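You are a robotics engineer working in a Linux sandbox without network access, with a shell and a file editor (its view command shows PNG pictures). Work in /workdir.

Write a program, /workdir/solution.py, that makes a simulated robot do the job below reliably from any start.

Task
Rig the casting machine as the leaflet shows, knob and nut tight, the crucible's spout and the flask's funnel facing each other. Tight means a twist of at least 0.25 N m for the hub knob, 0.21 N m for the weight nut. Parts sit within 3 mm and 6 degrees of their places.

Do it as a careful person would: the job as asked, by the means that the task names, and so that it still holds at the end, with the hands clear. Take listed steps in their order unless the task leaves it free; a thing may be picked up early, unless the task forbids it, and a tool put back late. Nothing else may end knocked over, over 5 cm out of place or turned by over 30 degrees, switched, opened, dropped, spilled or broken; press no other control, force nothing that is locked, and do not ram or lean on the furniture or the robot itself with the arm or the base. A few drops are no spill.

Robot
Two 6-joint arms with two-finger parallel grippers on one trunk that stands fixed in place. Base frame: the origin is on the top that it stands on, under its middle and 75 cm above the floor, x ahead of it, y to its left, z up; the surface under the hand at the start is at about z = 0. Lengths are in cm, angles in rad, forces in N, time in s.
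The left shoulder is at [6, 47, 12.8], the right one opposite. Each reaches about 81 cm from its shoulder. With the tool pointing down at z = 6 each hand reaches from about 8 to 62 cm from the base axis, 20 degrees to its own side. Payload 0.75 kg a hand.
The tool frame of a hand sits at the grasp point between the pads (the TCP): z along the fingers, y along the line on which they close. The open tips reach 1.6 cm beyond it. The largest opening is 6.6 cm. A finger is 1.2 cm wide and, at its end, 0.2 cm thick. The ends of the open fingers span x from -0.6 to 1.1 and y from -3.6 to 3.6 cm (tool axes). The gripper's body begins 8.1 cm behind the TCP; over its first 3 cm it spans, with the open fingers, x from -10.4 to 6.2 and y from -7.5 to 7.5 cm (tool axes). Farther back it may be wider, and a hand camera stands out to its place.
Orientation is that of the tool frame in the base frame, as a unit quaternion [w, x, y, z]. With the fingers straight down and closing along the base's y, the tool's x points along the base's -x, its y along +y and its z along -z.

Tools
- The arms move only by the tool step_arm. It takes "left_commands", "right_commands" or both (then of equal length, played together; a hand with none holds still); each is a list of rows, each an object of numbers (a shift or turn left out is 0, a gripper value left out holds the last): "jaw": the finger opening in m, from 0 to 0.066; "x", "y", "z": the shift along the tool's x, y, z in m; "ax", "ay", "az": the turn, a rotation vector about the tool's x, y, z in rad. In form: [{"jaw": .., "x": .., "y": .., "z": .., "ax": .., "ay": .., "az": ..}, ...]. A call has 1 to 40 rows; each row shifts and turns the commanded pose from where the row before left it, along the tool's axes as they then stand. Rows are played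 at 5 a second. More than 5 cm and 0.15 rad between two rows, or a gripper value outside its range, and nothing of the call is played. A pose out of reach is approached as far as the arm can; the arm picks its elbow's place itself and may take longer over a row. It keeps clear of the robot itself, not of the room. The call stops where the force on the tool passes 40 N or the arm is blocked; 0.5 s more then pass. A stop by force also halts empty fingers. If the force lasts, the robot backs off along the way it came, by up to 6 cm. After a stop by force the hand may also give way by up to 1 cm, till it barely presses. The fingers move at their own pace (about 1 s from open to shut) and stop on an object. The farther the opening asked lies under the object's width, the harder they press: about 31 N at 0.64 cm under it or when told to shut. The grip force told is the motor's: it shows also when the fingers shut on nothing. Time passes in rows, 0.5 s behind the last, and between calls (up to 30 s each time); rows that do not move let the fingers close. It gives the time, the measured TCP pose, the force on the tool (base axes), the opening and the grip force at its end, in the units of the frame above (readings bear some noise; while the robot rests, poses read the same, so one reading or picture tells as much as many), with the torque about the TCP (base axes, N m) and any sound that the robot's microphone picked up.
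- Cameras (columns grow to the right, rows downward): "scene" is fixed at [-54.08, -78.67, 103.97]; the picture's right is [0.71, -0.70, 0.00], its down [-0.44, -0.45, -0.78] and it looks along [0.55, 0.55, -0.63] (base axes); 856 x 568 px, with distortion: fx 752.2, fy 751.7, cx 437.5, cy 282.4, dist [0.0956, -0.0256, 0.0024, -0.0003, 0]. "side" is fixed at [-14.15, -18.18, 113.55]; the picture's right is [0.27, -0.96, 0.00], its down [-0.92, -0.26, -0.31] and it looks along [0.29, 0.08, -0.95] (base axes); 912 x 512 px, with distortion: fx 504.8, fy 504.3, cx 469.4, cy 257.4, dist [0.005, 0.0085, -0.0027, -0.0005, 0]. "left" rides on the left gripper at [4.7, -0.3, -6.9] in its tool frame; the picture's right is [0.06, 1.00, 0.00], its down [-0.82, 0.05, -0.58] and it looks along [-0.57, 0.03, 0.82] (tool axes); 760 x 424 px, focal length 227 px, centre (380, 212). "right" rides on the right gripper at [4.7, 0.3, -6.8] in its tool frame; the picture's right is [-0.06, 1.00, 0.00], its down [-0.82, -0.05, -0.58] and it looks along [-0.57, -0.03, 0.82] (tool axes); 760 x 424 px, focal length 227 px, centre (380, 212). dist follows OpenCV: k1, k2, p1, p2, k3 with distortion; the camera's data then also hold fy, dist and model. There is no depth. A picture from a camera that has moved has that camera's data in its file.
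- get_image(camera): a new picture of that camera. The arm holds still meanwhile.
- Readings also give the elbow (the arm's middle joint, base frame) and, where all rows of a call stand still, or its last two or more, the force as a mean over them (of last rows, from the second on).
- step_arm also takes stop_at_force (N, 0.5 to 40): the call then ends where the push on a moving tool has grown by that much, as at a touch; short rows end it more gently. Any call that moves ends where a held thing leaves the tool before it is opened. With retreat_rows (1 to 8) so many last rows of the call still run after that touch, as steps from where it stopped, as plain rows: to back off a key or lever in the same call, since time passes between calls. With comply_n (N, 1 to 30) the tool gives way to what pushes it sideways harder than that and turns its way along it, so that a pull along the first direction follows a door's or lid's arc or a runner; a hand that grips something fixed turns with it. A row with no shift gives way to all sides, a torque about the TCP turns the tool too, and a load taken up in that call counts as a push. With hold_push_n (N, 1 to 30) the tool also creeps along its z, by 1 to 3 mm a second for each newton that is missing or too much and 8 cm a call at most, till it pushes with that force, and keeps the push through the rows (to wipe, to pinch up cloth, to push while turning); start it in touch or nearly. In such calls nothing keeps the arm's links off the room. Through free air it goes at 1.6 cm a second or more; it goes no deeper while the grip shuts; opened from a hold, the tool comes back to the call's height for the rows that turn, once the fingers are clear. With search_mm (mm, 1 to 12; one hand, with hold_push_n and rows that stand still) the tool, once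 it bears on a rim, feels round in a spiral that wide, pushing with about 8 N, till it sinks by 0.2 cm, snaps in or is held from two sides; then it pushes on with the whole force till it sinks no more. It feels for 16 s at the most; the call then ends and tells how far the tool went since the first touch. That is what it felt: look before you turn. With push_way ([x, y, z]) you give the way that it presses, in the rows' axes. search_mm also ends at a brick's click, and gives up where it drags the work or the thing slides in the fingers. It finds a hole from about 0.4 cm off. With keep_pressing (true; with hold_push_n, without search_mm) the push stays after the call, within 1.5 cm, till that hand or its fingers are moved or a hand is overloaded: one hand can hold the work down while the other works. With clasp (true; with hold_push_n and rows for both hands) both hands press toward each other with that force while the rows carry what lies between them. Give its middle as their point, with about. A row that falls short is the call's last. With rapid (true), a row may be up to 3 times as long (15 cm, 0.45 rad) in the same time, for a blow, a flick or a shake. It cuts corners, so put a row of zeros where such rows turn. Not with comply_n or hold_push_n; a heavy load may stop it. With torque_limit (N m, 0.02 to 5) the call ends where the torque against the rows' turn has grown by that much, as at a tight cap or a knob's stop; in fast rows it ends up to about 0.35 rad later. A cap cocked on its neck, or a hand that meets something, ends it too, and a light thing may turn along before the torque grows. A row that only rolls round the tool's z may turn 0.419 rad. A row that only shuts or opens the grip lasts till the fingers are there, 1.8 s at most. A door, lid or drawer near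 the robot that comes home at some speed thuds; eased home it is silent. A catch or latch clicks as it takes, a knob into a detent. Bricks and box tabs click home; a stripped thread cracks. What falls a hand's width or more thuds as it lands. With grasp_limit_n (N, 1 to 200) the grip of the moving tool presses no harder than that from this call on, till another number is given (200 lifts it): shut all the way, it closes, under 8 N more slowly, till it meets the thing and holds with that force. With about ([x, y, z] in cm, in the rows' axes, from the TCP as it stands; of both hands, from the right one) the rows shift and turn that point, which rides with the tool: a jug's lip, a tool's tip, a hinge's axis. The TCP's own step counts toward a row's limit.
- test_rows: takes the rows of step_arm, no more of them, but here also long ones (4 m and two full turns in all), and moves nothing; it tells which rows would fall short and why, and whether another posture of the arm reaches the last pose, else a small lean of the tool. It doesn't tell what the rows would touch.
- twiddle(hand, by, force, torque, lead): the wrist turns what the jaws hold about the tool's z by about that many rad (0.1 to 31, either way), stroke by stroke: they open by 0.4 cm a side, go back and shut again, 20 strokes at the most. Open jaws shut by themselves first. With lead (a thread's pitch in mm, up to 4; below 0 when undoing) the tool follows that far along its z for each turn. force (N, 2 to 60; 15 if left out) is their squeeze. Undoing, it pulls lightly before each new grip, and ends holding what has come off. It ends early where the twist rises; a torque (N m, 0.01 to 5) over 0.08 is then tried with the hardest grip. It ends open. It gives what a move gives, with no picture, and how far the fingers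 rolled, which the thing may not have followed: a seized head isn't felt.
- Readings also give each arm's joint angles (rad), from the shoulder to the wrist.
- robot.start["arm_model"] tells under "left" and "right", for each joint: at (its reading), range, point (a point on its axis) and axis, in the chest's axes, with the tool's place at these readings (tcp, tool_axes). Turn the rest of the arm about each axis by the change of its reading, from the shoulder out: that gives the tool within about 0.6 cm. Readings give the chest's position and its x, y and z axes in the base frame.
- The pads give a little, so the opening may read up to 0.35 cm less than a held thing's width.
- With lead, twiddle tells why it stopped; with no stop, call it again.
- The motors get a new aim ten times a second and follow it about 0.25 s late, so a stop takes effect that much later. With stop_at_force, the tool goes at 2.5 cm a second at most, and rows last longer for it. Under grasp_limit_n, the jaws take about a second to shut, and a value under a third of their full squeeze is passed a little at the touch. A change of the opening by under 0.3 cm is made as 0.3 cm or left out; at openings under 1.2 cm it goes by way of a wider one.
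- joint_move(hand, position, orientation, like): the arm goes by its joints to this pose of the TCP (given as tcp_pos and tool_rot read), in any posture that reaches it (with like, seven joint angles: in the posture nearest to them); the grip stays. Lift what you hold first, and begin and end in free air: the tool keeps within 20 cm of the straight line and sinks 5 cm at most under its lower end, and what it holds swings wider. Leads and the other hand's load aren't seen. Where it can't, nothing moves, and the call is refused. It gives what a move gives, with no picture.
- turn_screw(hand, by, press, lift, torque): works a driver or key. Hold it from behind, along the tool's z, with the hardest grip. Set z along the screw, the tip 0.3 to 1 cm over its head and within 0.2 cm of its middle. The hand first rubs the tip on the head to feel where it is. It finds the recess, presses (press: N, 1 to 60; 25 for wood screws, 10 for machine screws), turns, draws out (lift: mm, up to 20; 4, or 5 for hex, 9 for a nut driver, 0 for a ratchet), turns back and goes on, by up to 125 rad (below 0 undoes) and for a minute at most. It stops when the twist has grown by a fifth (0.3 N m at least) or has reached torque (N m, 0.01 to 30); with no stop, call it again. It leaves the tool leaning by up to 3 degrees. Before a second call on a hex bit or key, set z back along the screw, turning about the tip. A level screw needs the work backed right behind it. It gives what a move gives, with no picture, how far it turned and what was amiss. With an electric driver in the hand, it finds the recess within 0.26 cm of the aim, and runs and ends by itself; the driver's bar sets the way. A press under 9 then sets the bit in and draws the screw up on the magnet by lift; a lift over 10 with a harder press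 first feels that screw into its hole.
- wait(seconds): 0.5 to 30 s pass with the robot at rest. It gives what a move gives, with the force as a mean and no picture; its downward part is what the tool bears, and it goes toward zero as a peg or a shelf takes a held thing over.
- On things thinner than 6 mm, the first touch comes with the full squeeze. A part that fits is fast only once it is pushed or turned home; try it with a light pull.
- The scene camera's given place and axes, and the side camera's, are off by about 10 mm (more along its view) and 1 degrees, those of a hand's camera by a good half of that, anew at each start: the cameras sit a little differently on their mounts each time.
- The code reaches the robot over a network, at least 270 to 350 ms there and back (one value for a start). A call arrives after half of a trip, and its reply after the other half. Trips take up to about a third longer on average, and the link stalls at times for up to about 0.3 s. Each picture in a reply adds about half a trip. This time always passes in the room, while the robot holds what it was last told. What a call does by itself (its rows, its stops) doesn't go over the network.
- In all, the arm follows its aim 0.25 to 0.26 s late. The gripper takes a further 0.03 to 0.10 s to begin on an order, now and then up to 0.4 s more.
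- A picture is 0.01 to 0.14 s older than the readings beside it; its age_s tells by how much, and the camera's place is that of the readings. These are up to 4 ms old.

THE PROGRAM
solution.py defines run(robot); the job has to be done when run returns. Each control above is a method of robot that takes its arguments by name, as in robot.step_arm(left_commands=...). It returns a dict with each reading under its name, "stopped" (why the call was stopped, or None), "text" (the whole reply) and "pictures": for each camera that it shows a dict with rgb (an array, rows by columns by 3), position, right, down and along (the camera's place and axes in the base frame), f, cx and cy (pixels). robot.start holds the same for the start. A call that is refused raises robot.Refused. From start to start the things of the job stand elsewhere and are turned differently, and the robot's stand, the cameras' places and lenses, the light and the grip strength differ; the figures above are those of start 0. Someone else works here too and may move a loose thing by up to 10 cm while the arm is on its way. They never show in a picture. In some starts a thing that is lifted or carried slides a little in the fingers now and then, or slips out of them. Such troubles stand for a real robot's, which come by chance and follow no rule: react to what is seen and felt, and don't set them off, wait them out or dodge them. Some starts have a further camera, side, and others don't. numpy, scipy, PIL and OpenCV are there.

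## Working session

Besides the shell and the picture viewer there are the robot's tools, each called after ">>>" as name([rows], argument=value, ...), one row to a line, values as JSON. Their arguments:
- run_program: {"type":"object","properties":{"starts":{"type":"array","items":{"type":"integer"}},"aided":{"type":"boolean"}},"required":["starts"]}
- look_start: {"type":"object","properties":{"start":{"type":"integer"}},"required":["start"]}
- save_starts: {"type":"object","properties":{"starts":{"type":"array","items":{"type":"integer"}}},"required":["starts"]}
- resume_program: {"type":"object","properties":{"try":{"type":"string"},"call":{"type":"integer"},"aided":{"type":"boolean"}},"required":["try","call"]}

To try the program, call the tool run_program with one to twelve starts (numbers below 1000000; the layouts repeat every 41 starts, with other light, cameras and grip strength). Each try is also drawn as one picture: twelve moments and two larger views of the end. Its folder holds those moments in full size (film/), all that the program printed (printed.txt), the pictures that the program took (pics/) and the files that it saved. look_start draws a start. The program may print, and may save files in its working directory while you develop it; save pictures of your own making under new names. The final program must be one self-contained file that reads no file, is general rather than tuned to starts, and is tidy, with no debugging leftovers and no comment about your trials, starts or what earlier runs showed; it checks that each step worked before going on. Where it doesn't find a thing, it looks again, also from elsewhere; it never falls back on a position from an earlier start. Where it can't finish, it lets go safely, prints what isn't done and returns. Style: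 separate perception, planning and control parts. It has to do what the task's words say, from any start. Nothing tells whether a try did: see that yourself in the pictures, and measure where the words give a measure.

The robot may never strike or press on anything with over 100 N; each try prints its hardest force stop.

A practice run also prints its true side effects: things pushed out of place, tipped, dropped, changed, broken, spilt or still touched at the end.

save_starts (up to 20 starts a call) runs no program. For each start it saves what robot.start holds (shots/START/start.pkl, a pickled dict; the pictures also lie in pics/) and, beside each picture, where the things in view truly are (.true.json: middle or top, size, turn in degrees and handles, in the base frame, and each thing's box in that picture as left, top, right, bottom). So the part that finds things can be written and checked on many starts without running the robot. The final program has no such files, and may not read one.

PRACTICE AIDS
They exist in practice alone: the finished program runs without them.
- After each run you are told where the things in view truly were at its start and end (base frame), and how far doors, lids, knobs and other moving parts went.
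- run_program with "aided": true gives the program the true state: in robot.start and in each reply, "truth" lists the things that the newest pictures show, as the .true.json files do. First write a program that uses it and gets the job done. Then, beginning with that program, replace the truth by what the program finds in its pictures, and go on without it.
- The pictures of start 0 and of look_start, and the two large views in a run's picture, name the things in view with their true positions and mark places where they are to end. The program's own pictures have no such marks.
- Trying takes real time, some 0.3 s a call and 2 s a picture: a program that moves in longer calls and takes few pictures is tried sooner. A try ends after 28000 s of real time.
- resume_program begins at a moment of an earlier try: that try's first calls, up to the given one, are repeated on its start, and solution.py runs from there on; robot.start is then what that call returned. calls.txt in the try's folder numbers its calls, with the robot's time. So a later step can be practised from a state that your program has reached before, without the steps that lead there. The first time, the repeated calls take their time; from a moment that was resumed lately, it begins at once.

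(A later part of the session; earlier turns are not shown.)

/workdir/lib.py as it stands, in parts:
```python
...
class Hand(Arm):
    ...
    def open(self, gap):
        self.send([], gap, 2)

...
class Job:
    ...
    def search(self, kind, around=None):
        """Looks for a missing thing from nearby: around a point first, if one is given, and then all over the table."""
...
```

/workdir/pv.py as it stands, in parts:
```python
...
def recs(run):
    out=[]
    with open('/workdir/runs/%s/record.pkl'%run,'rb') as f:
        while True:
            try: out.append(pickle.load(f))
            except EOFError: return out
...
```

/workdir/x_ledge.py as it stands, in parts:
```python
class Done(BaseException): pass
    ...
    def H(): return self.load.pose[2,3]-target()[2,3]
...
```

```bash
cd /workdir && cat src/p_arm.py src/q_hand.py
```

```text
# ======================================================================================
# Control
# ======================================================================================

class Trouble(Exception):
    """Something did not go as planned."""


class Arm:
    """Moves one arm, making up for the sag and the friction of its soft joints.

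    Each joint trails its motor's aim by an amount that depends on the way it last moved, so
    the aim is led by that amount.
    """

    OPEN, PLAY, RUN_UP = 6.6, 0.001, 0.007

    def __init__(self, robot, side):
        self.robot, self.side = robot, side
        self.model = Kinematics(robot.start, side)
        self.read(robot.start)
        self.ways = np.zeros(6)
        self.aim = self.q + self.lead(self.q)
        picture = robot.start["pictures"][side]
        axes = Rotation.from_matrix(np.column_stack([picture[key] for key in ("right", "down", "along")])).as_matrix()
        self.eye = Eye(self.model, inverse(self.model.forward(self.q)[0]) @ pose(picture["position"], axes))

    @property
    def kin(self):
        return self.eye.kin

    @property
    def tool(self):
        return self.kin.forward(self.q)[0]

    @property
    def roll(self):
        """How far the wrist is rolled; it falls as the tool turns clockwise."""
        return self.model.wrist_angles(self.model.forward(self.q)[0])[1]

    def picture(self):
        return self.robot.get_image(camera=self.side)["pictures"][self.side]

    def read(self, reply):
        """Notes the readings; the joints read coarsely, so the tool's position serves to refine them."""
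        self.reply = reply
        q = np.array(reply[self.side + "_joint angles"])[Kinematics.JOINTS]
        tool, slopes = self.model.forward(q)
        slopes, rest = slopes[:3], reply[self.side + "_tcp_pos"] - tool[:3, 3]
        self.q = q + slopes.T @ np.linalg.solve(slopes @ slopes.T + 80 * np.eye(3), rest)
        self.gap = reply[self.side + "_finger_gap"]
        self.force = np.array(reply.get(self.side + "_mean force", reply[self.side + "_contact_force"]))

    def lead(self, q):
        """How far each motor's aim leads its joint."""
        load = np.clip(q[1] + 0.15, -0.3, 0.6)
        sag = np.array([0, -13 - 11 * load, -7, 0, -3, 0])
        return 1e-3 * (sag + self.ways * np.array([4.5, 7 + 8 * load, 7, 2.2, 2.0, 6.0]))

    def joints_along(self, poses):
        if self.kin.leeway(np.array(poses)).min() < min(0, self.kin.leeway(self.tool)) - 0.5:
            raise Trouble("the %s arm does not reach that far" % self.side)
        return list(itertools.accumulate(poses, lambda q, t: self.kin.solve(t, q), initial=self.q))[1:]

    def aims_for(self, postures):
        """The aims that lead the joints through the postures; notes the way that each joint last turns in them."""
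        mark = self.aim - self.lead(self.q)
        for q in postures:
            self.ways = np.where((abs(q - mark) > self.PLAY) & ((q - mark) * self.ways <= 0), np.sign(q - mark), self.ways)
            mark = np.where((q - mark) * self.ways > 0, q, mark)
            yield q + self.lead(q)

    @staticmethod
    def rows(step):
        """A step in the tool's frame as rows that are short enough."""
        shift, rotvec = step[:3, 3], rotvec_of(step)
        count = int(max(np.linalg.norm(shift) / 4.8, np.linalg.norm(rotvec) / 0.148)) + 1
        return [dict(zip(("x", "y", "z", "ax", "ay", "az"),
                         map(float, np.r_[turn(-rotvec * i / count) @ shift / 100, rotvec] / count)))
                for i in range(count)]

    def send(self, aims, gap=None, rest=4, **options):
        """Gives the motors their aims one after the other; tells why that ended early, if it did."""
        aims = [self.aim, *aims]
        poses = [self.model.forward(aim)[0] for aim in aims]
        rows = [row for a, b in zip(poses, poses[1:]) for row in self.rows(inverse(a) @ b)] or [{}]
        if gap is not None:
            rows[0]["jaw"] = float(min(gap, self.OPEN)) / 100
        rows = [row or {"x": 0.0} for row in rows + [{}] * rest]
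        for first in range(0, len(rows), 40):
            try:
                self.read(self.robot.step_arm(**{self.side + "_commands": rows[first:first + 40]}, **options))
            except self.robot.Refused as refusal:
                return str(refusal)
            if self.reply["stopped"] or "out of reach" in self.reply["text"]:
                self.aim, self.ways = self.q, np.zeros(6)
                return self.reply["stopped"] or "out of reach"
        self.aim = aims[-1]
        return ""

    def follow(self, postures, gap=None, rest=4, touching=False):
        """Leads the joints through the postures; if they end in free air, that tells where the motors aim."""
        stop = self.send(list(self.aims_for(postures)), gap, rest)
        if stop:
            raise Trouble("the %s arm was held up (%s)" % (self.side, stop))
        if not touching:
            self.aim = self.q + self.lead(self.q)

    def relax(self):
        """Aims the motors at where the joints are, so that the tool pushes no more."""
        self.ways = np.zeros(6)
        self.send([self.q + self.lead(self.q)], rest=2)

    def move(self, goal, step=3.0, **options):
        """Moves the tool along a straight line, at step cm a row."""
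        self.follow(self.joints_along(self.kin.path(self.tool, goal, step, 0.105)), **options)

    def approach(self, goal, start, **options):
        """Comes to goal slowly by way of start, so that each joint arrives from the same side every time."""
        first = self.joints_along(self.kin.path(self.tool, start, 1.5, 0.105))
        last = self.kin.solve(goal, first[-1])
        swept = last - first[-1]
        ways = np.where(swept < -self.PLAY / 2, -1, 1)
        extra = ways * shortfall(ways * swept, self.RUN_UP)
        count = int(np.linalg.norm(goal[:3, 3] - start[:3, 3]) / 0.8) + 3
        shares = 1 - np.linspace(1, 0, count + 1) ** 1.5
        line = self.joints_along([nudged(start, s * difference(goal, start)) for s in shares])
        self.follow(first[:-1] + [line[0] - extra] + [q - (1 - s) * extra for q, s in zip(line, shares)], **options)

    def push(self, aims, rest=2):
        """Sends aims as they are."""
        stop = self.send(aims, rest=rest)
        if stop:
            raise Trouble("the %s arm was held up (%s)" % (self.side, stop))

    def shake(self):
        """Swings the tool a little to and fro in several directions, by the wrist alone."""
        roll, nod = 0.012 * np.eye(6)[3] / np.sin(self.kin.wrist_angles(self.tool)[0]), 0.012 * np.eye(6)[4]
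        self.push([self.aim + share * way for way in (nod, roll, 0.7 * (nod + roll), 0.7 * (nod - roll))
                   for share in (0.5, 1, 0.5, 0, -0.5, -1, -0.5, 0)])

    def dipped(self, q, depth):
        """The posture in which the shoulder alone has lowered the tool by depth."""
        return q - np.eye(6)[1] * depth / self.kin.forward(q)[1][2, 1]


class Hand(Arm):
    """What one arm does with the parts.

    load is the thing that it holds, hold that thing's pose in the tool's frame, and aloft tells that nothing else bears it.
    """

    SWEEP = 2.65

    def __init__(self, robot, side):
        super().__init__(robot, side)
        self.scene, self.load, self.hold, self.hold_known, self.aloft = None, None, None, False, False
        self.sign, self.parked = (1 if side == "left" else -1), False

    def look(self):
        """Takes a shot, and finds in it how the load lies in the fingers."""
        shot = Shot(self.picture(), self.eye, self.q, round(self.gap, 1))
        if self.load:
            self.check_grip()
            holds = [self.hold] if self.hold_known else [self.hold, GRIPS[self.load.kind].squared(self.hold)]
            fit = fit_held(self.scene, self.load, shot, holds, self.hold_known)
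            if fit.support < 0.35:
                raise Trouble("the %s does not show in the fingers" % self.load.kind.name)
            self.hold, self.hold_known, self.load.pose = fit.pose, True, shot.tool @ fit.pose
            shot.blockers.append((self.load.shape, inverse(self.eye.mount) @ self.hold))
        self.scene.watch(shot)
        return shot

    def check_grip(self):
        if not -0.9 < self.gap - GRIPS[self.load.kind].width < 0.55:
            raise Trouble("the fingers do not hold the %s squarely" % self.load.kind.name)

    def grip(self, squeeze=200):
        self.send([], 0.0, 2, grasp_limit_n=squeeze)

    def open(self, gap):
        self.send([], gap, 2)

    def travel(self, goal, gap=None):
        """Goes to a pose by a way that keeps clear of everything known."""
        load = (self.load.shape, self.hold) if self.load else None
        poses, risk = route(self.kin, self.tool, goal, self.scene.obstacles([self.load]), max(self.gap, gap or 0), load)
        D("travel", len(poses), "risk %.2f" % risk, goal[:3, 3])
        if risk > 2.0:
            raise Trouble("the %s arm has no free way" % self.side)
        self.parked = False
        self.follow(self.joints_along(poses), gap)

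    def park(self):
        if not self.parked:
            self.travel(tool_pose([28, 45 * self.sign, 30], 0), self.OPEN)
            self.parked = True

    def withdraw(self, by):
        """Draws the tool back along its axis, as far as the arm's reach allows."""
        for distance in np.arange(by, 0, -0.5):
            if self.kin.leeway(backed(self.tool, distance)) > min(0.1, self.kin.leeway(self.tool)):
                return self.move(backed(self.tool, distance), step=1.2)

    def pick(self, thing, way, rise):
        """Looks at a thing twice on the way down to it, takes it and lifts it; tells whether it was there."""
        grip = GRIPS[thing.kind]

        def grasp(back=0.0):
            return backed(thing.pose @ grip.poses[way], back)

        self.travel(pulled_in(self.kin, grasp(grip.standoff + 5), grasp(grip.standoff)), grip.opening)
        if not fit_loose(self.scene, thing, self.look(), 0.8):
            return False
        self.approach(grasp(grip.standoff), grasp(grip.standoff + 1))
        if not fit_loose(self.scene, thing, self.look(), 0.3):
            return False
        self.approach(grasp(), grasp(grip.standoff))
        D("at grasp", mmdeg(difference(self.tool, grasp())), state(self))
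        if (inverse(self.tool) @ grasp())[2, 3] > 0.55:
            raise Trouble("the fingers do not get down to the %s" % thing.kind.name)
        self.load, self.hold, self.hold_known = thing, inverse(self.tool) @ thing.pose, False
        self.hold[1, 3] -= apply(self.hold, grip.at)[1]
        self.grip(grip.squeeze)
        D("closed", state(self))
        self.check_grip()
        if rise:
            self.lift(rise)
        self.look()
        return True

    def lift(self, by):
        self.aloft = True
        self.move(lifted(self.tool, by), step=0.7)

    def carry(self, where):
        """The tool's pose that has the load at where."""
        return where @ inverse(self.hold)

    def press(self, start, way, farthest, force=4.5):
        """Goes a way from a pose, in short stages, until it meets a force."""
        free = self.force @ way
        for stage in np.array_split(np.arange(0.1, farthest + 0.1, 0.1), max(1, round(farthest / 0.35))):
            self.follow(self.joints_along([shifted(start, gone * way) for gone in stage]), rest=3, touching=True)
            behind = stage[-1] - (self.tool[:3, 3] - start[:3, 3]) @ way
            D("  press %.2f behind %.2f" % (stage[-1], behind), mmdeg(difference(self.tool, start)), state(self))
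            if behind > 0.9 or behind > 0.15 and free - self.force @ way > force:
                return

    def steer(self, goal, force, guided=False):
        """Lowers the load to a point by the shoulder, in steps so small that no joint trembles; tells whether it met a force.

        Unless something guides the load, the wrist keeps it over that point.
        """
        free, slack = self.force[2], (self.tool @ self.hold)[2, 3] - goal[2] + 0.8
        for count in range(60):
            tool, jacobian = self.kin.forward(self.q)
            lever = tool[:3, :3] @ self.hold[:3, 3]
            miss = (goal - tool[:3, 3] - lever) * [not guided, not guided, 1]
            D("  steer", np.round(10 * miss, 1), state(self))
            if miss[2] > -0.02 or self.force[2] - free > force or slack < 0:
                break
            down = 0.1 * (np.linalg.norm(miss[:2]) < 0.04 + 0.001 * count or miss[2] > -0.3)
            change, slack = np.zeros(6), slack - down
            change[[1, 3, 4]] = np.linalg.solve((carried(lever) @ jacobian)[:3, [1, 3, 4]],
                                                np.r_[np.clip(0.6 * miss[:2], -0.08, 0.08), -down])
            self.push([self.aim + change / 2, self.aim + change])
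        return miss[2] <= -0.02

    def let_go(self):
        grip, self.load.pose, self.load, self.aloft = GRIPS[self.load.kind], self.tool @ self.hold, None, False
        self.relax()
        self.open(max(grip.opening, self.gap + 0.8))
        self.withdraw(grip.standoff + 1.5)

    def set_down(self, where):
        """Stands the load on the table."""
        self.travel(self.carry(lifted(where, 2.0)))
        with contextlib.suppress(Trouble):
            self.look()
        self.approach(self.carry(lifted(where, 0.8)), self.carry(lifted(where, 1.6)))
        self.press(self.tool, -Z, self.tool[2, 3] - self.carry(where)[2, 3] + 0.7, force=3.0)
        self.let_go()

    def sight(self, shaky=False):
        """Takes a shot and finds the machine in it."""
        shot = self.look()
        if not fit_machine(self.scene, shot, shaky):
            raise Trouble("the machine does not show")
        return shot

    def enter(self, step, target):
        """Brings the load over its place by eye, and lowers it until it is guided; target() gives that place."""
        def over(height):
            return lifted(target() @ pose(-step.shove * X), step.entry + height)

        for height in (1.2, 0.65, 0.65, 0.65):
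            goal = self.carry(over(height))
            self.approach(goal, self.kin.forward(self.dipped(self.kin.solve(goal, self.q), -0.7))[0])
            self.sight()
            miss = difference(over(0.6), self.load.pose) * [1, 1, 1, 1, 1, step.period > 0]
            D("hover", mmdeg(miss), state(self))
            if np.all(abs(miss) < [0.25, 0.25, 0.35, 0.015, 0.015, 0.015]):
                break
        if self.steer(over(-0.4)[:3, 3], 2.5):
            D("touched", mmdeg(difference(self.tool @ self.hold, over(0))), state(self))
            self.shake()
            self.steer(over(-0.4)[:3, 3], 1.5, guided=True)
        self.sight()
        D("entered", mmdeg(difference(self.load.pose, over(0))), state(self))
        return self.load.pose[2, 3] < over(-0.15)[2, 3] and angle_between(self.load.pose[:3, 2], target()[:3, 2]) < 0.1

    def seat(self, step, target):
        """Slides the load down to its place, and tells whether it got there; a threaded one goes as far as its thread."""
        for attempt in range(6):
            place = target() @ pose(-step.shove * X, turn(-step.nose * Y))
            place = pose([*place[:2, 3], self.load.pose[2, 3]], place[:3, :3])
            self.relax()
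            if attempt:
                self.move(self.carry(lifted(place, 0.1)), step=0.1, touching=True)
                self.ways[1] = 1
                self.push([self.aim + (self.q + self.lead(self.q) - self.aim) * np.eye(6)[1]])
                if self.steer(place[:3, 3] - 0.4 * Z, 3.0, guided=True):
                    self.shake()
                D("shaken", mmdeg(difference(self.tool @ self.hold, target())), state(self))
                place[2, 3] = (self.tool @ self.hold)[2, 3]
                self.relax()
            self.press(self.carry(place), -Z, place[2, 3] - target()[2, 3] + 0.7)
            self.sight()
            D("lowered", mmdeg(difference(self.load.pose, target())), state(self))
            if self.load.pose[2, 3] - target()[2, 3] < (step.entry - 0.25 if step.twist else 0.25):
                return True
        return False

    def mount(self, step, target):
        """Brings the load to its place, or on down if it has entered already, and lets go of it there."""
        if self.aloft:
            over = self.carry(lifted(target() @ pose(-3 * step.shove * X), step.entry + 2.0))
            self.travel(pulled_in(self.kin, lifted(over, 1.0), over))
        self.sight()
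        for _ in range(6):
            if (not self.aloft or self.enter(step, target)) and self.seat(step, target):
                break
            self.lift(target()[2, 3] + step.entry + 1.5 - self.load.pose[2, 3])
            self.sight()
        else:
            raise Trouble("the %s does not go onto its place" % step.kind.name)
        self.aloft = False
        if step.shove:
            self.relax()
            self.press(self.tool, target()[:3, 0], step.shove + 0.7, force=5.0)
        if step.twist:
            self.screw(step, target)
        self.let_go()

    def rolling(self, axis, angle, pace, sink=0.0):
        """The postures in which the tool turns clockwise about a body's z axis, pace a row, and sinks along it."""
        shares = np.linspace(0, 1, int(abs(angle) / pace) + 2)[1:]
        return self.joints_along([axis @ pose(-s * sink * Z, turn(-s * angle * Z)) @ inverse(axis) @ self.tool for s in shares])

    def regrip(self, step, target, roll):
        """Lets go of a threaded part, rolls the wrist back to an angle, and takes the part anew by eye."""
        part, grip, self.load = self.load, GRIPS[step.kind], None

        def grasp():
            place = lifted(target(), max(part.pose[2, 3] - target()[2, 3], 0.0)) @ grip.poses[0, 0]
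            return target() @ pose(rotation=turn(heading(self.tool[:3, 0]) * Z - heading(place[:3, 0]) * Z)) @ inverse(target()) @ place

        self.open(grip.opening + 0.3)
        self.move(backed(grasp(), 0.3), step=0.5, rest=3)
        self.follow(self.rolling(target(), self.roll - roll, 0.12))
        shot = self.sight(shaky=True)
        if not fit_mounted(self.scene, part, [shot], lifted(target(), part.pose[2, 3] - target()[2, 3])):
            raise Trouble("the %s does not show on its thread" % step.kind.name)
        self.approach(grasp(), backed(grasp(), 0.6))
        D("regrip height %.2f" % (part.pose[2, 3] - target()[2, 3]), mmdeg(difference(self.tool, grasp())))
        self.load, self.hold = part, inverse(self.tool) @ part.pose
        self.grip()
        self.check_grip()

    def twist(self, target, angle, pace, torque):
        """Turns a threaded part on by an angle; tells whether its torque grew by so much on the way."""
        postures = self.rolling(target(), angle, pace, THREAD * angle)
        stop = self.send(list(self.aims_for(postures)), rest=0, torque_limit=torque)
        D("twist", state(self), stop, mmdeg(difference(self.tool, self.kin.forward(postures[-1])[0])))
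        if stop and "torque" not in stop:
            raise Trouble("the %s arm was held up (%s)" % (self.side, stop))
        return bool(stop)

    def screw(self, step, target):
        """Runs a threaded part down its thread stroke by stroke, and tightens it."""
        for _ in range(20):
            roll = self.roll
            met = self.twist(target, roll + self.SWEEP, 0.12, 0.12)
            self.load.pose = lifted(self.load.pose, -THREAD * (roll - self.roll))
            seated = met and self.load.pose[2, 3] - target()[2, 3] < 0.2
            self.regrip(step, target, np.clip(self.roll + 0.5, -1, 2.0) if seated else self.SWEEP)
            if seated:
                break
        else:
            raise Trouble("the %s does not run down its thread" % step.kind.name)
        for margin in (0.1, 0.1, 0.07, 0.05, 0.03, 0.03):
            if self.twist(target, 0.6, 0.03, step.twist + margin):
                return
            self.regrip(step, target, np.clip(self.roll + 0.5, -1, 2.0))
        raise Trouble("the %s does not get tight" % step.kind.name)
```

```bash
cd /workdir && cat src/r_job.py x_dev.py build.py x_ledge.py lg.sh replay.py pv.py
```

```text
# ======================================================================================
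# The job
# ======================================================================================

SURVEY = [(33, 22, 24, 0, 0), (35, 26, 23, 0, 0.45), (30, 10, 23, -90, 0.1), (30, 30, 24, -80, -0.1),
          (25, 12, 24, -170, 0.0), (17, 20, 23, -175, 0.3), (31, 30, 24, 90, 0.0), (32, 46, 24, 85, 0.25)]
ANY_TILT, ANY_LEVEL = [0, 0.35, 0.7, 1.1, 1.57], [1.0, 4.0, 6.5, 9.0, 11.5]
PATIENCE = 12


class Job:
    """Surveys the table, and then works through the leaflet's steps."""

    def __init__(self, robot):
        self.hands = [Hand(robot, side) for side in ("left", "right")]
        self.scene = Scene([hand.eye for hand in self.hands])
        self.planner = Planner(self.scene)
        for hand in self.hands:
            hand.scene = self.scene

    def take(self, arm):
        """Gives one hand the room."""
        self.hands[1 - arm].park()
        return self.hands[arm]

    def survey(self):
        scene, shots = self.scene, []
        for arm in (0, 1):
            hand, pictures = self.take(arm), []
            for x, y, z, yaw, nod in SURVEY:
                hand.travel(tool_pose([x, hand.sign * y, z], hand.sign * np.radians(yaw)) @ pose(rotation=turn(-nod * Y)), hand.OPEN)
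                pictures.append((hand.picture(), hand.q))
            hand.eye.find_mount([picture for picture, _ in pictures], hand.gap)
            shots += [Shot(picture, hand.eye, q, hand.OPEN) for picture, q in pictures]
            hand.eye.find_table_tint(shots[-len(SURVEY):])
        if not scene.find_base(shots):
            raise Trouble("the machine's base does not show")
        scene.find_top(shots)
        for attempt in range(3):
            if not scene.find_parts(shots, scene.missing(), ANY_TILT if attempt else ANY_TILT[:2]) and attempt:
                break
            scene.refine(shots)
        scene.find_clutter(shots)
        D("missing", [kind.name for kind in scene.missing()])

    def views_of(self, point, count, toward=None):
        """Takes shots of a point from different sides."""
        obstacles, taken = self.scene.obstacles(), []
        options = [viewpoints(hand.eye, point, obstacles, toward) for hand in self.hands]
        arm = max((0, 1), key=lambda i: min(len(options[i]), 60) + 5 * (not self.hands[i].parked))
        hand = self.take(arm)
        for tool in options[arm]:
            camera = (tool @ hand.eye.mount)[:3, 3]
            if len(taken) < count and all(np.linalg.norm(camera - other) > 7 for other in taken):
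                taken.append(camera)
                hand.travel(tool, hand.OPEN)
                yield hand.look()

    def search(self, kind, around=None):
        """Looks for a missing thing from nearby: around a point first, if one is given, and then all over the table."""
        points = [np.array([x, y, 0.0]) for x in (18, 42) for y in (-36, -12, 12, 36)]
        if around is not None:
            points = [around, *sorted(points, key=lambda point: np.linalg.norm(point - around))]
        shots = []
        for point in points:
            shots += self.views_of(point * [1, 1, 0] + (10 if kind is BAR else 6) * Z, 2 if shots else 4)
            nearby = sorted(shots, key=lambda shot: np.linalg.norm(shot.camera[:3, 3] - point))[:6]
            within = np.linalg.norm(Plan.SPOTS - point[:2], axis=2) < 25
            found = any(self.scene.find_parts(nearby, [kind], ANY_TILT, within, levels) for levels in ((), ANY_LEVEL))
            D("search", kind.name, point, [(thing.pose[:3, 3], "%.2f" % tilt(thing.pose), TRUTH(thing)) for thing in self.scene.loose(kind)])
            if found:
                return

    def tell_ends(self, flask):
        for shot in self.views_of(flask.core, 4, flask.pose[:3, 0]):
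            if not fit_loose(self.scene, flask, shot, 0.8):
                return self.lose(flask)
            if find_funnel(self.scene, flask, shot):
                flask.ends_known = True
                return
        raise Trouble("the flask's ends do not show")

    def lose(self, thing):
        D("lost", thing.kind.name)
        self.scene.things.remove(thing)
        self.search(thing.kind, thing.core)

    def confirm(self, step, thing, shots):
        """Whether a thing shows at a step's place, in one of the shots or else in new ones; if it shows nowhere, it is sought."""
        scene, shown = self.scene, False
        for shot in itertools.chain(shots, self.views_of(thing.core, 3)):
            if fit_machine(scene, shot, shaky=STEPS[2] not in scene.mounted):
                place = self.planner.target(step, self.planner.offset(step, thing.pose)[1])
                if fit_mounted(scene, thing, [shot], place):
                    shown = True
                    D("placed", step.kind.name, mmdeg(self.planner.offset(step, thing.pose)[0]), TRUTH(thing))
                    if self.planner.seated(step, thing.pose):
                        return True
        scene.mounted.pop(step, None)
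        if not shown:
            self.lose(thing)
        return False

    def inspect(self):
        """Makes sure that the parts which no nut holds down are still at their places."""
        free = list(itertools.takewhile(lambda step: not step.twist, [step for step in STEPS[::-1] if step in self.scene.mounted]))
        shots = list(self.views_of(self.scene.mounted[free[0]].core, 1)) if free else []
        for step in free:
            self.confirm(step, self.scene.mounted[step], shots)

    def carry_out(self, move, step):
        hand, thing = self.take(move.arm), move.thing
        guided = move.spot is None and self.planner.guided(step, thing.pose)
        if not hand.pick(thing, move.way, 0 if guided else self.planner.rise(thing)):
            self.lose(thing)
        elif move.spot is not None:
            hand.set_down(move.spot)
        else:
            hand.mount(step, functools.partial(self.planner.target, step, move.angle))
            if self.confirm(step, thing, [hand.look()]):
                self.scene.mounted[step] = thing

    def advance(self, step):
        """Does the next thing on the way to a step."""
        scene = self.scene
        if not scene.loose(step.kind):
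            return self.search(step.kind)
        for thing in scene.loose(step.kind):
            if not thing.ends_known:
                return self.tell_ends(thing)
            if not step.twist and self.planner.seated(step, thing.pose) and self.confirm(step, thing, []):
                scene.mounted[step] = thing
                return
        move = self.planner.choose(step)
        D("=====", step.kind.name, ":", move.thing.kind.name, "cost %.1f" % move.cost, move.choice, move.angle, None if move.spot is None else move.spot[:3, 3], move.thing.pose[:3, 3], "tilt %.2f" % tilt(move.thing.pose))
        if move.cost > 70:
            raise Trouble("the %s cannot be reached" % move.thing.kind.name)
        try:
            self.carry_out(move, step)
        except Trouble:
            self.planner.note_setback(move)
            raise

    def recover(self):
        """Gets the hands free and clear after a trouble: a load is set down, and one that fell is sought."""
        for arm, hand in enumerate(self.hands):
            thing = hand.load
            if thing:
                hand.relax()
                thing.pose = hand.tool @ hand.hold
                if not hand.aloft:
                    hand.let_go()
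                elif hand.gap > 0.5:
                    hand.lift(self.planner.rise(thing) - 2)
                    hand.set_down(self.planner.resting_place(arm, thing, hand.hold))
                else:
                    hand.let_go()
                    self.lose(thing)
                    self.inspect()
            elif not hand.parked:
                hand.withdraw(4)

    def attempt(self, action, *arguments):
        """Does something, and recovers from the troubles that it meets."""
        for _ in range(4):
            try:
                return action(*arguments)
            except Trouble as trouble:
                print("Trouble:", trouble)
                D("TROUBLE", trouble, [state(hand) for hand in self.hands])
                action, arguments = self.recover, ()

    def work(self):
        self.survey()
        for kind in self.scene.missing():
            self.attempt(self.search, kind)
        tries = collections.Counter()
        while self.planner.pending():
            step = self.planner.pending()[0]
            tries[step] += 1
            if tries[step] > PATIENCE or any(hand.load for hand in self.hands):
                break
            self.attempt(self.advance, step)
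            if not self.planner.pending():
                self.attempt(self.inspect)

    def finish(self):
        """Lets go of what is still held, low over the table, and takes the hands out of the way."""
        for hand in self.hands:
            if hand.load:
                with contextlib.suppress(Trouble):
                    hand.press(hand.tool, -Z, hand.tool[2, 3])
                with contextlib.suppress(Trouble):
                    hand.let_go()
            self.attempt(hand.park)
        pending = self.planner.pending()
        print("Not mounted: " + ", ".join(step.kind.name for step in pending) if pending else "The machine is rigged.")


def main(robot):
    job = Job(robot)
    try:
        job.work()
    except Trouble as trouble:
        print("Trouble:", trouble)
    job.finish()
import pickle, time, os, traceback, sys
np.set_printoptions(precision=2,suppress=True,linewidth=170)
class EndOfRecord(BaseException): pass
def records(folder):
    with open(folder+'/record.pkl','rb') as f:
        while True:
            try: yield pickle.load(f)
            except EOFError: return
class Refused(Exception): pass
class Proxy:
    """records the replies; can replay the first calls of an earlier record"""
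    def __init__(self,robot,folder=None,upto=10**9,record=True):
        self.robot=robot; self.n=0; self.upto=upto if folder else 0; self.truth={}; self.last=None
        self.Refused=robot.Refused if robot else Refused
        self.old=records(folder) if folder else None
        self.start=next(self.old) if folder else dict(robot.start)
        self.f=open('record.pkl','wb') if record else None
        self.save(self.start); self.note(self.start)
    def save(self,x):
        if self.f: pickle.dump(x,self.f); self.f.flush()
    def note(self,r):
        self.last=r
        if r.get('truth'): self.truth=r['truth']
    def __getattr__(self,name):
        def call(**kw):
            self.n+=1
            if self.n<=self.upto:
                try: oname,okw,r=next(self.old)
                except StopIteration: raise EndOfRecord()
                if oname!=name: print('REPLAY MISMATCH',self.n,oname,name); raise EndOfRecord()
            else:
                if self.robot is None: raise EndOfRecord()
                try: r=dict(getattr(self.robot,name)(**kw))
                except self.robot.Refused as e: r=dict(refused=str(e))
            self.save((name,kw,r))
            if 'refused' in r: raise self.Refused(r['refused'])
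            self.note(r); return r
        return call
PROXY=None; LOGF=sys.stdout
def D(*a):
    if PROXY.n>=PROXY.upto or PROXY.robot is None: print('[%d]'%PROXY.n,*a,flush=True,file=LOGF)
def mmdeg(d): return np.round(d*[10,10,10,57.3,57.3,57.3],1)
def run(robot):
    global PROXY,LOGF
    LOGF=open('log.txt','w')
    cfg=open('/workdir/resume.txt').read().split() if os.path.exists('/workdir/resume.txt') and 'arm_model' not in robot.start or robot.start['clock']>0.5 else []
    PROXY=Proxy(robot,'/workdir/runs/'+cfg[0],int(cfg[1])) if cfg else Proxy(robot)
    t0=time.process_time()
    try: main(PROXY)
    except Exception: traceback.print_exc(file=LOGF); print(traceback.format_exc()[-200:])
    import resource
    print('calls',PROXY.n,'cpu %.0f'%(time.process_time()-t0),'MB',resource.getrusage(0).ru_maxrss//1024)

def state(A): return 'gap %.2f/%.0f F %s Tz %.2f j5 %.2f'%(A.gap,A.reply[A.side+'_finger_force'],np.round(A.force,1),A.reply[A.side+'_ft_torque'][2],A.q[5])
def TRUTH(thing):
    c=[t for t in PROXY.truth if thing.kind.name.split()[-1] == t['name'].split()[-1].replace('counter','')]
    if not c: return ''
    t=min(c,key=lambda t:np.linalg.norm(thing.middle-t['centre'])); return 'truth',t['centre'],t['yaw'],t['tilt']
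import sys,glob
src=''.join(open(f).read() for f in sorted(glob.glob('/workdir/src/*.py')))
open('/workdir/lib.py','w').write(src+'\nD=mmdeg=state=TRUTH=lambda *a: None\n')
for f in sys.argv[1:]: src+='\n\n'+open(f).read()
open('/workdir/solution.py','w').write(src)
class Done(BaseException): pass
def wobble(self,place,lean,way):
    n=0
    for phases in np.split(np.arange(1,73)*np.pi/12,9):
        n+=1
        poses=[self.carry(nudged(place,np.r_[0,0,-0.026*p,lean*min(p,1)*np.array([np.cos(p),way*np.sin(p)]),0])) for p in phases]
        self.follow(self.joints_along(poses),rest=1,touching=True)
        if place[2,3]-(self.tool@self.hold)[2,3]>0.25: break
    return n
def seat_x(self,step,target):
    rng=np.random.default_rng(int(abs(self.q[0])*1e6)%1000); ledge=1.65 if step.kind is BAR else 0.45
    def H(): return self.load.pose[2,3]-target()[2,3]
    out=unit((target()[:3,3]-self.kin.shoulder)*[1,1,0])
    def place(lean,h,side=0.0): return nudged(lifted(target(),h),np.r_[side*out,lean*np.cross(Z,out)])
    k0=rng.integers(2); n=0
    for trial in range(16):
        if self.kin.leeway(self.carry(place(0,ledge+1.1)))<0.2 or n>=9: break
        if trial:
            self.move(self.carry(place(0,max(H(),0)+0.1)),step=0.15,touching=True)
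            self.move(self.carry(place(0,ledge+1.1)),step=0.25,touching=True); self.sight()
        if H()>step.entry-0.15:
            D('X out',step.kind.name)
            self.lift(1.0); self.sight()
            if not self.enter(step,target): break
        h0=self.hold; hs=H()
        self.press(shifted(self.carry(place(0,H())),np.r_[rng.normal(0,0.12,2),0]),-Z,H()-ledge+0.8,force=3.0); self.sight()
        ok=H()<ledge-0.2
        D('XP',step.kind.name,self.side,0,int(ok),'from %.0f'%(hs*10),mmdeg(difference(self.load.pose,target())),'pivot %.1f'%mmdeg(difference(self.hold,h0))[4],state(self))
        for again in range(2):
            if ok or H()>ledge+0.3: break
            v=(n+k0)%2; n+=1; h0=self.hold
            try: k=wobble(self,place(0,H()),([0.035,0.055] if step.kind is BAR else [0.06,0.09])[v],(-1)**again)
            except Trouble as t: D('X',t); break
            self.sight(); h1=H()
            self.press(self.carry(place(0,H())),-Z,0.7,force=2.5); self.sight()
            ok=H()<ledge-0.2
            D('XS',step.kind.name,self.side,v,int(ok),'k',k,'h %.1f'%(10*h1),mmdeg(difference(self.load.pose,target())),'pivot %.1f'%mmdeg(difference(self.hold,h0))[4])
    if step.kind is not BAR: raise Done()
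    for k in range(4):
        self.press(self.carry(place(0,H())),-Z,H()+0.7); self.sight()
        if H()<0.25: return True
        wobble(self,place(0,H()),0.04,1); self.sight()
    raise Done()
Hand.seat=seat_x
old_main=main
def main(robot):
    try: old_main(robot)
    except Done: pass
#!/bin/bash
# lg.sh RUN [pattern] : short log
grep -v -E "travel|  held|  machine|  press|  steer|  loose|  mounted|  funnel|closed|at grasp|^ +(File|try|~|\^)|^    " runs/$1/log.txt | sed -E 's/ +/ /g; s/\[ /[/g; s/stopped in row ([0-9]+).*asked[^[]*/TORQUE(\1) /' | cut -c1-${2:-150}
# ./py replay.py RUN [upto] : runs solution.py offline on a record
import sys
src=open('/workdir/solution.py').read()
G={'__name__':'sol'}; exec(compile(src,'solution.py','exec'),G)
def play(run,upto=10**9):
    G['PROXY']=G['Proxy'](None,'/workdir/runs/'+run,upto,record=False)
    try: G['main'](G['PROXY'])
    except G['EndOfRecord'] as e:
        tb=e.__traceback__; fr=[]
        while tb: fr.append(tb.tb_frame); tb=tb.tb_next
        return fr
if __name__=='__main__': play(sys.argv[1],*map(int,sys.argv[2:]))
# ./py pv.py RUN n1 n2 ... : crops of recorded pictures (turned upright)
import sys,pickle,cv2,numpy as np
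def recs(run):
    out=[]
    with open('/workdir/runs/%s/record.pkl'%run,'rb') as f:
        while True:
            try: out.append(pickle.load(f))
            except EOFError: return out
if __name__=='__main__':
    R=recs(sys.argv[1]); ims=[]; w=int(sys.argv[2])
    for n in map(int,sys.argv[3:]):
        p=list(R[n][2]['pictures'].values())[0]['rgb'][:,:,::-1]
        h=min(424,int(w*0.8)); y0=int(np.clip(175-h//2,0,424-h))
        im=p[y0:y0+h,380-w//2:380+w//2][::-1,::-1]; im=cv2.resize(im,(500,int(500*h/w)),interpolation=cv2.INTER_CUBIC)
        cv2.putText(im,str(n),(5,20),0,0.6,(255,255,0),2); ims.append(im)
    while len(ims)%3: ims.append(ims[0]*0)
    cv2.imwrite('/tmp/m.png',np.vstack([np.hstack(ims[i:i+3]) for i in range(0,len(ims),3)]))
```

```bash
cd /workdir && head -40 runs/029_start10/log.txt | cut -c1-200; ls runs/029_start10; cat runs/029_start10/printed.txt | head
```

```text
[0] travel 14 risk 0.00 [ 28. -45.  30.]
[1] travel 4 risk 0.00 [33. 22. 24.]
[3] travel 5 risk 0.00 [35. 26. 23.]
[5] travel 20 risk 0.00 [30. 10. 23.]
[7] travel 8 risk 0.00 [30. 30. 24.]
[9] travel 16 risk 0.00 [25. 12. 24.]
[11] travel 5 risk 0.00 [17. 20. 23.]
[13] travel 47 risk 0.00 [31. 30. 24.]
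[16] travel 7 risk 0.00 [32. 46. 24.]
[18] travel 17 risk 0.00 [28. 45. 30.]
[19] travel 10 risk 0.00 [ 33. -22.  24.]
[21] travel 5 risk 0.00 [ 35. -26.  23.]
[23] travel 20 risk 0.00 [ 30. -10.  23.]
[25] travel 9 risk 0.00 [ 30. -30.  24.]
[27] travel 16 risk 0.00 [ 25. -12.  24.]
[29] travel 5 risk 0.00 [ 17. -20.  23.]
[31] travel 47 risk 0.00 [ 31. -30.  24.]
[34] travel 7 risk 0.00 [ 32. -46.  24.]
[36] missing []
[36] ===== casting arm : casting arm cost 1.2 (0, 0, 12) 0.0 None [29.23 21.   -0.  ] tilt 0.00
[36] travel 16 risk 0.00 [ 28. -45.  30.]
[37] travel 13 risk 0.00 [26.59 20.97  9.3 ]
[39]   loose casting arm sup 0.55 cov 0.89 n 341 [-6.4  6.9 -0.5 -0.   0.7 -0.2]
[41]   loose casting arm sup 0.57 cov 0.89 n 347 [ 0.2 -0.4  0.4  0.7 -0.4 -0.1]
[42] at grasp [-0.1  1.4  0.1 -0.   0.2  0.3] gap 4.80/0 F [ 0.2 -0.   1. ] Tz 0.00 j5 0.89
[43] closed gap 3.60/21 F [0.  0.4 4.4] Tz 0.12 j5 0.89
[45]   held sup 0.37 n 314 [ 1.  -0.6 -0.9  2.1 -0.6  0.9] moved 0.58 n 316 [-1.   0.5 -4.  -1.9 -7.9 -0.6]
[45] travel 20 risk 0.00 [37.71  4.04 14.37]
[47]   held sup 0.08 n 315 [ 0.2  0.  -0.1  0.1 -0.1 -0.2] moved 0.68 n 232 [ -3.   -0.1 -15.4  -0.1 -24.5   0.2]
[47]   machine 0.65 [(180, 0.51)] [-0.4  0.1 -1.2 -0.1 -0.1  0. ] 
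[49]   held sup 0.66 n 233 [-0.1  0.   0.1 -0.   0.2 -0. ] moved 0.66 n 233 [-0.1  0.   0.2 -0.1  0.2 -0. ]
[49]   machine 0.63 [(108, 0.57)] [-0.4 -0.1  0.5 -0.   0.3  0. ] 
[49] hover [-0.7 -0.1 -5.2 -0.2  0.7  0.4] gap 3.58/21 F [-0.  -0.  -3.6] Tz -0.03 j5 2.10
[51]   held sup 0.66 n 233 [-0.  0.  0. -0.  0.  0.] moved 0.66 n 233 [-0.  0.  0. -0.  0. -0.]
[51]   machine 0.66 [(114, 0.63)] [ 0.1 -0.   0.3 -0.   0.1  0.1] 
[51] hover [ 1.1 -0.1  0.2  0.1 -0.4 -0.2] gap 3.58/21 F [-0.1 -0.1 -3.8] Tz 0.01 j5 2.10
[51]   steer [ 1.1 -0.1 -9.8] gap 3.58/21 F [-0.1 -0.1 -3.8] Tz 0.01 j5 2.10
[52]   steer [ 1.3 -0.4 -9.1] gap 3.58/21 F [-0.1  0.2 -3.8] Tz 0.03 j5 2.10
[53]   steer [ 1.5 -0.3 -8.1] gap 3.58/21 F [-0.9  1.1 -4.4] Tz 0.02 j5 2.10
[54]   steer [-0.6 -0.1 -7.4] gap 3.58/22 F [-0.3  0.6 -4.1] Tz -0.04 j5 2.10
calls.txt
film
film.png
log.txt
pics
printed.txt
record.pkl
solution.py
Trouble: the casting arm does not go onto its place
Trouble: the casting arm does not go onto its place
calls 662 cpu 37 MB 259
```

```bash
cd /workdir && cat > /tmp/t.py <<'E'
import sys,pickle
from pv import recs
R=recs(sys.argv[1]); name=sys.argv[2]
last=None
for n,r in enumerate(R):
    r=r if n==0 else r[2]
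    for t in r.get('truth') or []:
        if name in t['name']:
            s=(t['name'],t['centre'],t['yaw'],t.get('tilt'))
            if s!=last and n<int(sys.argv[3]): print(n,s)
            last=s
E
./py /tmp/t.py 029_start10 arm 60; ./py pv.py 029_start10 700 39 41 45
```

```text
0 ('casting arm', [27.2, 20.9, 3.7], 180.0, 0)
0 ('arm rest', [22.9, 6.5, 0.6], -90.0, 0)
1 ('casting arm', [27.2, 20.9, 3.7], 180.0, 0)
1 ('arm rest', [22.9, 6.5, 0.6], -90.0, 0)
2 ('casting arm', [27.2, 20.9, 3.7], 180.0, 0)
2 ('arm rest', [22.9, 6.5, 0.6], -90.0, 0)
3 ('casting arm', [27.2, 20.9, 3.7], 180.0, 0)
3 ('arm rest', [22.9, 6.5, 0.6], -90.0, 0)
4 ('casting arm', [27.2, 20.9, 3.7], 180.0, 0)
6 ('arm rest', [22.9, 6.5, 0.6], -90.0, 0)
7 ('casting arm', [27.2, 20.9, 3.7], 180.0, 0)
7 ('arm rest', [22.9, 6.5, 0.6], -90.0, 0)
8 ('casting arm', [27.2, 20.9, 3.7], 180.0, 0)
10 ('arm rest', [22.9, 6.5, 0.6], -90.0, 0)
11 ('casting arm', [27.2, 20.9, 3.7], 180.0, 0)
11 ('arm rest', [22.9, 6.5, 0.6], -90.0, 0)
12 ('casting arm', [27.2, 20.9, 3.7], 180.0, 0)
12 ('arm rest', [22.9, 6.5, 0.6], -90.0, 0)
13 ('casting arm', [27.2, 20.9, 3.7], 180.0, 0)
13 ('arm rest', [22.9, 6.5, 0.6], -90.0, 0)
14 ('casting arm', [27.2, 20.9, 3.7], 180.0, 0)
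24 ('arm rest', [22.9, 6.5, 0.6], -90.0, 0)
25 ('casting arm', [27.2, 20.9, 3.7], 180.0, 0)
25 ('arm rest', [22.9, 6.5, 0.6], -90.0, 0)
26 ('casting arm', [27.2, 20.9, 3.7], 180.0, 0)
28 ('arm rest', [22.9, 6.5, 0.6], -90.0, 0)
29 ('casting arm', [27.2, 20.9, 3.7], 180.0, 0)
29 ('arm rest', [22.9, 6.5, 0.6], -90.0, 0)
30 ('casting arm', [27.2, 20.9, 3.7], 180.0, 0)
30 ('arm rest', [22.9, 6.5, 0.6], -90.0, 0)
31 ('casting arm', [27.2, 20.9, 3.7], 180.0, 0)
31 ('arm rest', [22.9, 6.5, 0.6], -90.0, 0)
32 ('casting arm', [27.2, 20.9, 3.7], 180.0, 0)
38 ('casting arm', [21.0, 21.6, 3.7], 180.0, 0)
38 ('arm rest', [22.9, 6.5, 0.6], -90.0, 0)
39 ('casting arm', [21.0, 21.6, 3.7], 180.0, 0)
39 ('arm rest', [22.9, 6.5, 0.6], -90.0, 0)
40 ('casting arm', [21.0, 21.6, 3.7], 180.0, 0)
40 ('arm rest', [22.9, 6.5, 0.6], -90.0, 0)
41 ('casting arm', [21.0, 21.6, 3.7], 180.0, 0)
41 ('arm rest', [22.9, 6.5, 0.6], -90.0, 0)
42 ('casting arm', [21.0, 21.6, 3.7], 180.0, 0)
42 ('arm rest', [22.9, 6.5, 0.6], -90.0, 0)
43 ('casting arm', [21.0, 21.7, 3.7], 180.0, 0)
43 ('arm rest', [22.9, 6.5, 0.6], -90.0, 0)
44 ('casting arm', [20.6, 21.7, 5.8], 180.0, 8)
44 ('arm rest', [22.9, 6.5, 0.6], -90.0, 0)
45 ('casting arm', [20.6, 21.7, 5.8], 180.0, 8)
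45 ('arm rest', [22.9, 6.5, 0.6], -90.0, 0)
46 ('casting arm', [37.3, -1.6, 13.7], -90.0, 25)
46 ('arm rest', [22.9, 6.5, 0.6], -90.0, 0)
47 ('casting arm', [37.3, -1.6, 13.7], -90.0, 25)
47 ('arm rest', [22.9, 6.5, 0.6], -90.0, 0)
48 ('casting arm', [37.4, -1.3, 14.4], -90.0, 2)
48 ('arm rest', [22.9, 6.5, 0.6], -90.0, 0)
49 ('casting arm', [37.4, -1.3, 14.4], -90.0, 2)
49 ('arm rest', [22.9, 6.5, 0.6], -90.0, 0)
50 ('casting arm', [37.5, -1.3, 13.9], -89.0, 1)
50 ('arm rest', [22.9, 6.5, 0.6], -90.0, 0)
51 ('casting arm', [37.5, -1.3, 13.9], -89.0, 1)
51 ('arm rest', [22.9, 6.5, 0.6], -90.0, 0)
52 ('casting arm', [37.5, -1.3, 13.9], -89.0, 1)
52 ('arm rest', [22.9, 6.5, 0.6], -90.0, 0)
53 ('casting arm', [37.4, -1.3, 13.7], -89.0, 1)
53 ('arm rest', [22.9, 6.5, 0.6], -90.0, 0)
54 ('casting arm', [37.6, -1.3, 13.7], -89.0, 1)
54 ('arm rest', [22.9, 6.5, 0.6], -90.0, 0)
55 ('casting arm', [37.5, -1.2, 13.6], -89.0, 1)
55 ('arm rest', [22.9, 6.5, 0.6], -90.0, 0)
56 ('casting arm', [37.6, -1.3, 13.6], -89.0, 1)
56 ('arm rest', [22.9, 6.5, 0.6], -90.0, 0)
57 ('casting arm', [37.6, -1.3, 13.6], -89.0, 1)
57 ('arm rest', [22.9, 6.5, 0.6], -90.0, 0)
58 ('casting arm', [37.5, -1.3, 13.6], -89.0, 1)
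58 ('arm rest', [22.9, 6.5, 0.6], -90.0, 0)
59 ('casting arm', [37.6, -1.3, 13.6], -89.0, 1)
59 ('arm rest', [22.9, 6.5, 0.6], -90.0, 0)
```

View /tmp/m.png

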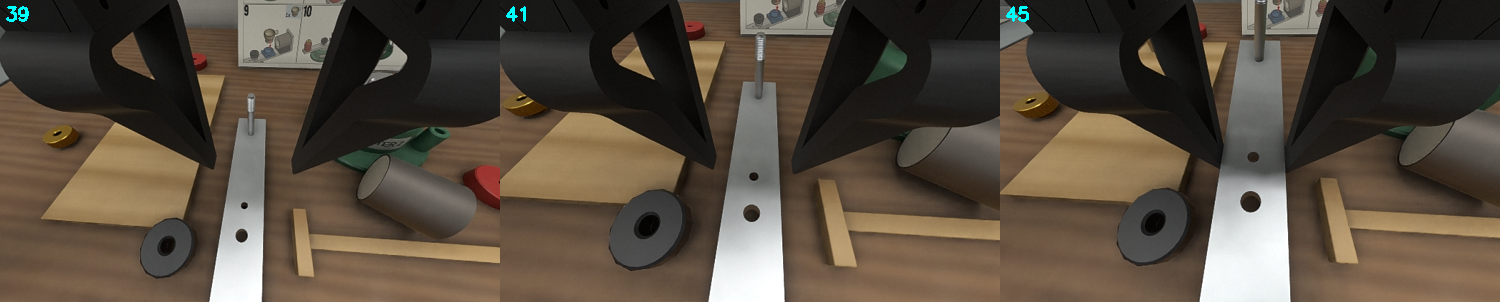

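```bash
cd /workdir
python3 - <<'E'
import glob,re,collections,numpy as np
L=collections.defaultdict(list); H=collections.defaultdict(list); M=collections.defaultdict(list)
for f in sorted(glob.glob('runs/02[5-9]_*/log.txt')):
    cur=None
    for l in open(f):
        m=re.search(r'=====.* : (.*) cost',l)
        if m: cur=m.group(1)
        m=re.search(r'loose (.*) sup ([\d.]+) cov ([\d.]+) n (\d+)',l)
        if m: L[m.group(1)].append((float(m.group(2)),float(m.group(3)),int(m.group(4))))
        m=re.search(r'held sup ([\d.]+) n (\d+).*moved ([\d.]+)',l)
        if m: H[cur].append(max(float(m.group(1)),float(m.group(3))))
        m=re.search(r'mounted (.*) cov ([\d.]+) \[(.*)',l)
        if m: M[m.group(1)].append((max(map(float,re.findall(r"'([\d.]+)'",l))),float(m.group(2))))
for k,v in L.items():
    v=np.array(v); print('loose',k,len(v),'sup',np.sort(v[:,0])[:8],np.median(v[:,0]),'cov',np.sort(v[:,1])[:5],'n',np.sort(v[:,2])[:3])
for k,v in H.items(): print('held',k,len(v),np.percentile(v,[0,1,5,25,50,95]).round(2))
for k,v in M.items():
    v=np.array(v); print('mounted',k,len(v),np.sort(v[:,0])[:6],np.median(v[:,0]),np.sort(v[:,1])[:4])
E
```

```text
loose casting arm 68 sup [0.49 0.51 0.52 0.52 0.55 0.57 0.77 0.78] 0.85 cov [0.88 0.88 0.89 0.89 0.95] n [314. 314. 316.]
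loose washer 56 sup [0.09 0.24 0.74 0.79 0.79 0.81 0.84 0.84] 0.9 cov [0.03 0.45 0.82 0.83 0.84] n [90. 91. 91.]
loose hub knob 63 sup [0.03 0.04 0.39 0.53 0.53 0.54 0.54 0.54] 0.61 cov [0.   0.   0.86 0.9  0.91] n [216. 220. 225.]
loose weight 50 sup [0.63 0.63 0.64 0.64 0.64 0.66 0.66 0.66] 0.71 cov [0.95 0.96 0.96 0.96 0.97] n [127. 127. 144.]
loose weight nut 16 sup [0.46 0.49 0.71 0.71 0.72 0.73 0.75 0.76] 0.765 cov [0.93 0.94 0.94 0.95 0.95] n [ 90.  91. 119.]
loose carriage 16 sup [0.7  0.71 0.71 0.72 0.73 0.73 0.74 0.74] 0.74 cov [0.96 0.96 0.96 0.96 0.97] n [364. 366. 368.]
loose cradle 20 sup [0.71 0.73 0.73 0.74 0.74 0.75 0.75 0.75] 0.765 cov [0.98 0.98 0.98 0.98 0.98] n [239. 295. 307.]
loose flask 41 sup [0.58 0.64 0.64 0.64 0.64 0.65 0.65 0.65] 0.69 cov [0.93 0.95 0.95 0.98 0.98] n [50. 50. 52.]
loose crucible 24 sup [0.04 0.09 0.74 0.76 0.76 0.76 0.76 0.76] 0.8 cov [0.   0.   0.98 1.   1.  ] n [292. 292. 294.]
loose stop rod 14 sup [0.63 0.65 0.65 0.67 0.67 0.67 0.73 0.75] 0.74 cov [1. 1. 1. 1. 1.] n [34. 46. 58.]
held None 124 [0.36 0.46 0.54 0.63 0.66 0.83]
held casting arm 878 [0.47 0.48 0.66 0.76 0.8  0.86]
held washer 622 [0.42 0.44 0.47 0.54 0.6  0.8 ]
held hub knob 95 [0.48 0.49 0.52 0.57 0.6  0.66]
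held weight 117 [0.54 0.55 0.57 0.61 0.64 0.76]
held weight nut 36 [0.59 0.59 0.59 0.63 0.68 0.74]
held carriage 38 [0.57 0.58 0.59 0.62 0.68 0.74]
held cradle 42 [0.63 0.64 0.68 0.7  0.73 0.83]
held flask 42 [0.57 0.59 0.64 0.68 0.74 0.83]
held crucible 42 [0.57 0.58 0.6  0.61 0.7  0.79]
held stop rod 34 [0.68 0.68 0.69 0.71 0.74 0.8 ]
mounted casting arm 21 [0.43 0.54 0.57 0.58 0.63 0.63] 0.81 [0.96 0.97 0.97 0.97]
mounted washer 11 [0.41 0.44 0.45 0.49 0.55 0.58] 0.58 [0.96 0.96 0.97 0.98]
mounted hub knob 57 [0.53 0.55 0.56 0.56 0.56 0.57] 0.62 [0.97 0.97 0.97 0.99]
mounted weight 18 [0.61 0.64 0.64 0.64 0.65 0.65] 0.71 [0.95 0.97 0.97 0.97]
mounted weight nut 58 [0.59 0.61 0.62 0.63 0.63 0.64] 0.7 [0.84 0.84 0.85 0.86]
mounted carriage 14 [0.52 0.55 0.57 0.58 0.69 0.71] 0.735 [0.21 0.23 0.35 0.4 ]
mounted cradle 13 [0.7  0.72 0.74 0.75 0.76 0.77] 0.78 [0.2  0.3  0.3  0.55]
mounted flask 12 [0.6  0.6  0.62 0.62 0.63 0.64] 0.6699999999999999 [0.66 1.   1.   1.  ]
mounted crucible 12 [0.72 0.72 0.74 0.75 0.75 0.76] 0.76 [1. 1. 1. 1.]
mounted stop rod 13 [0.74 0.76 0.79 0.81 0.81 0.81] 0.81 [0.89 0.9  0.92 0.94]
```

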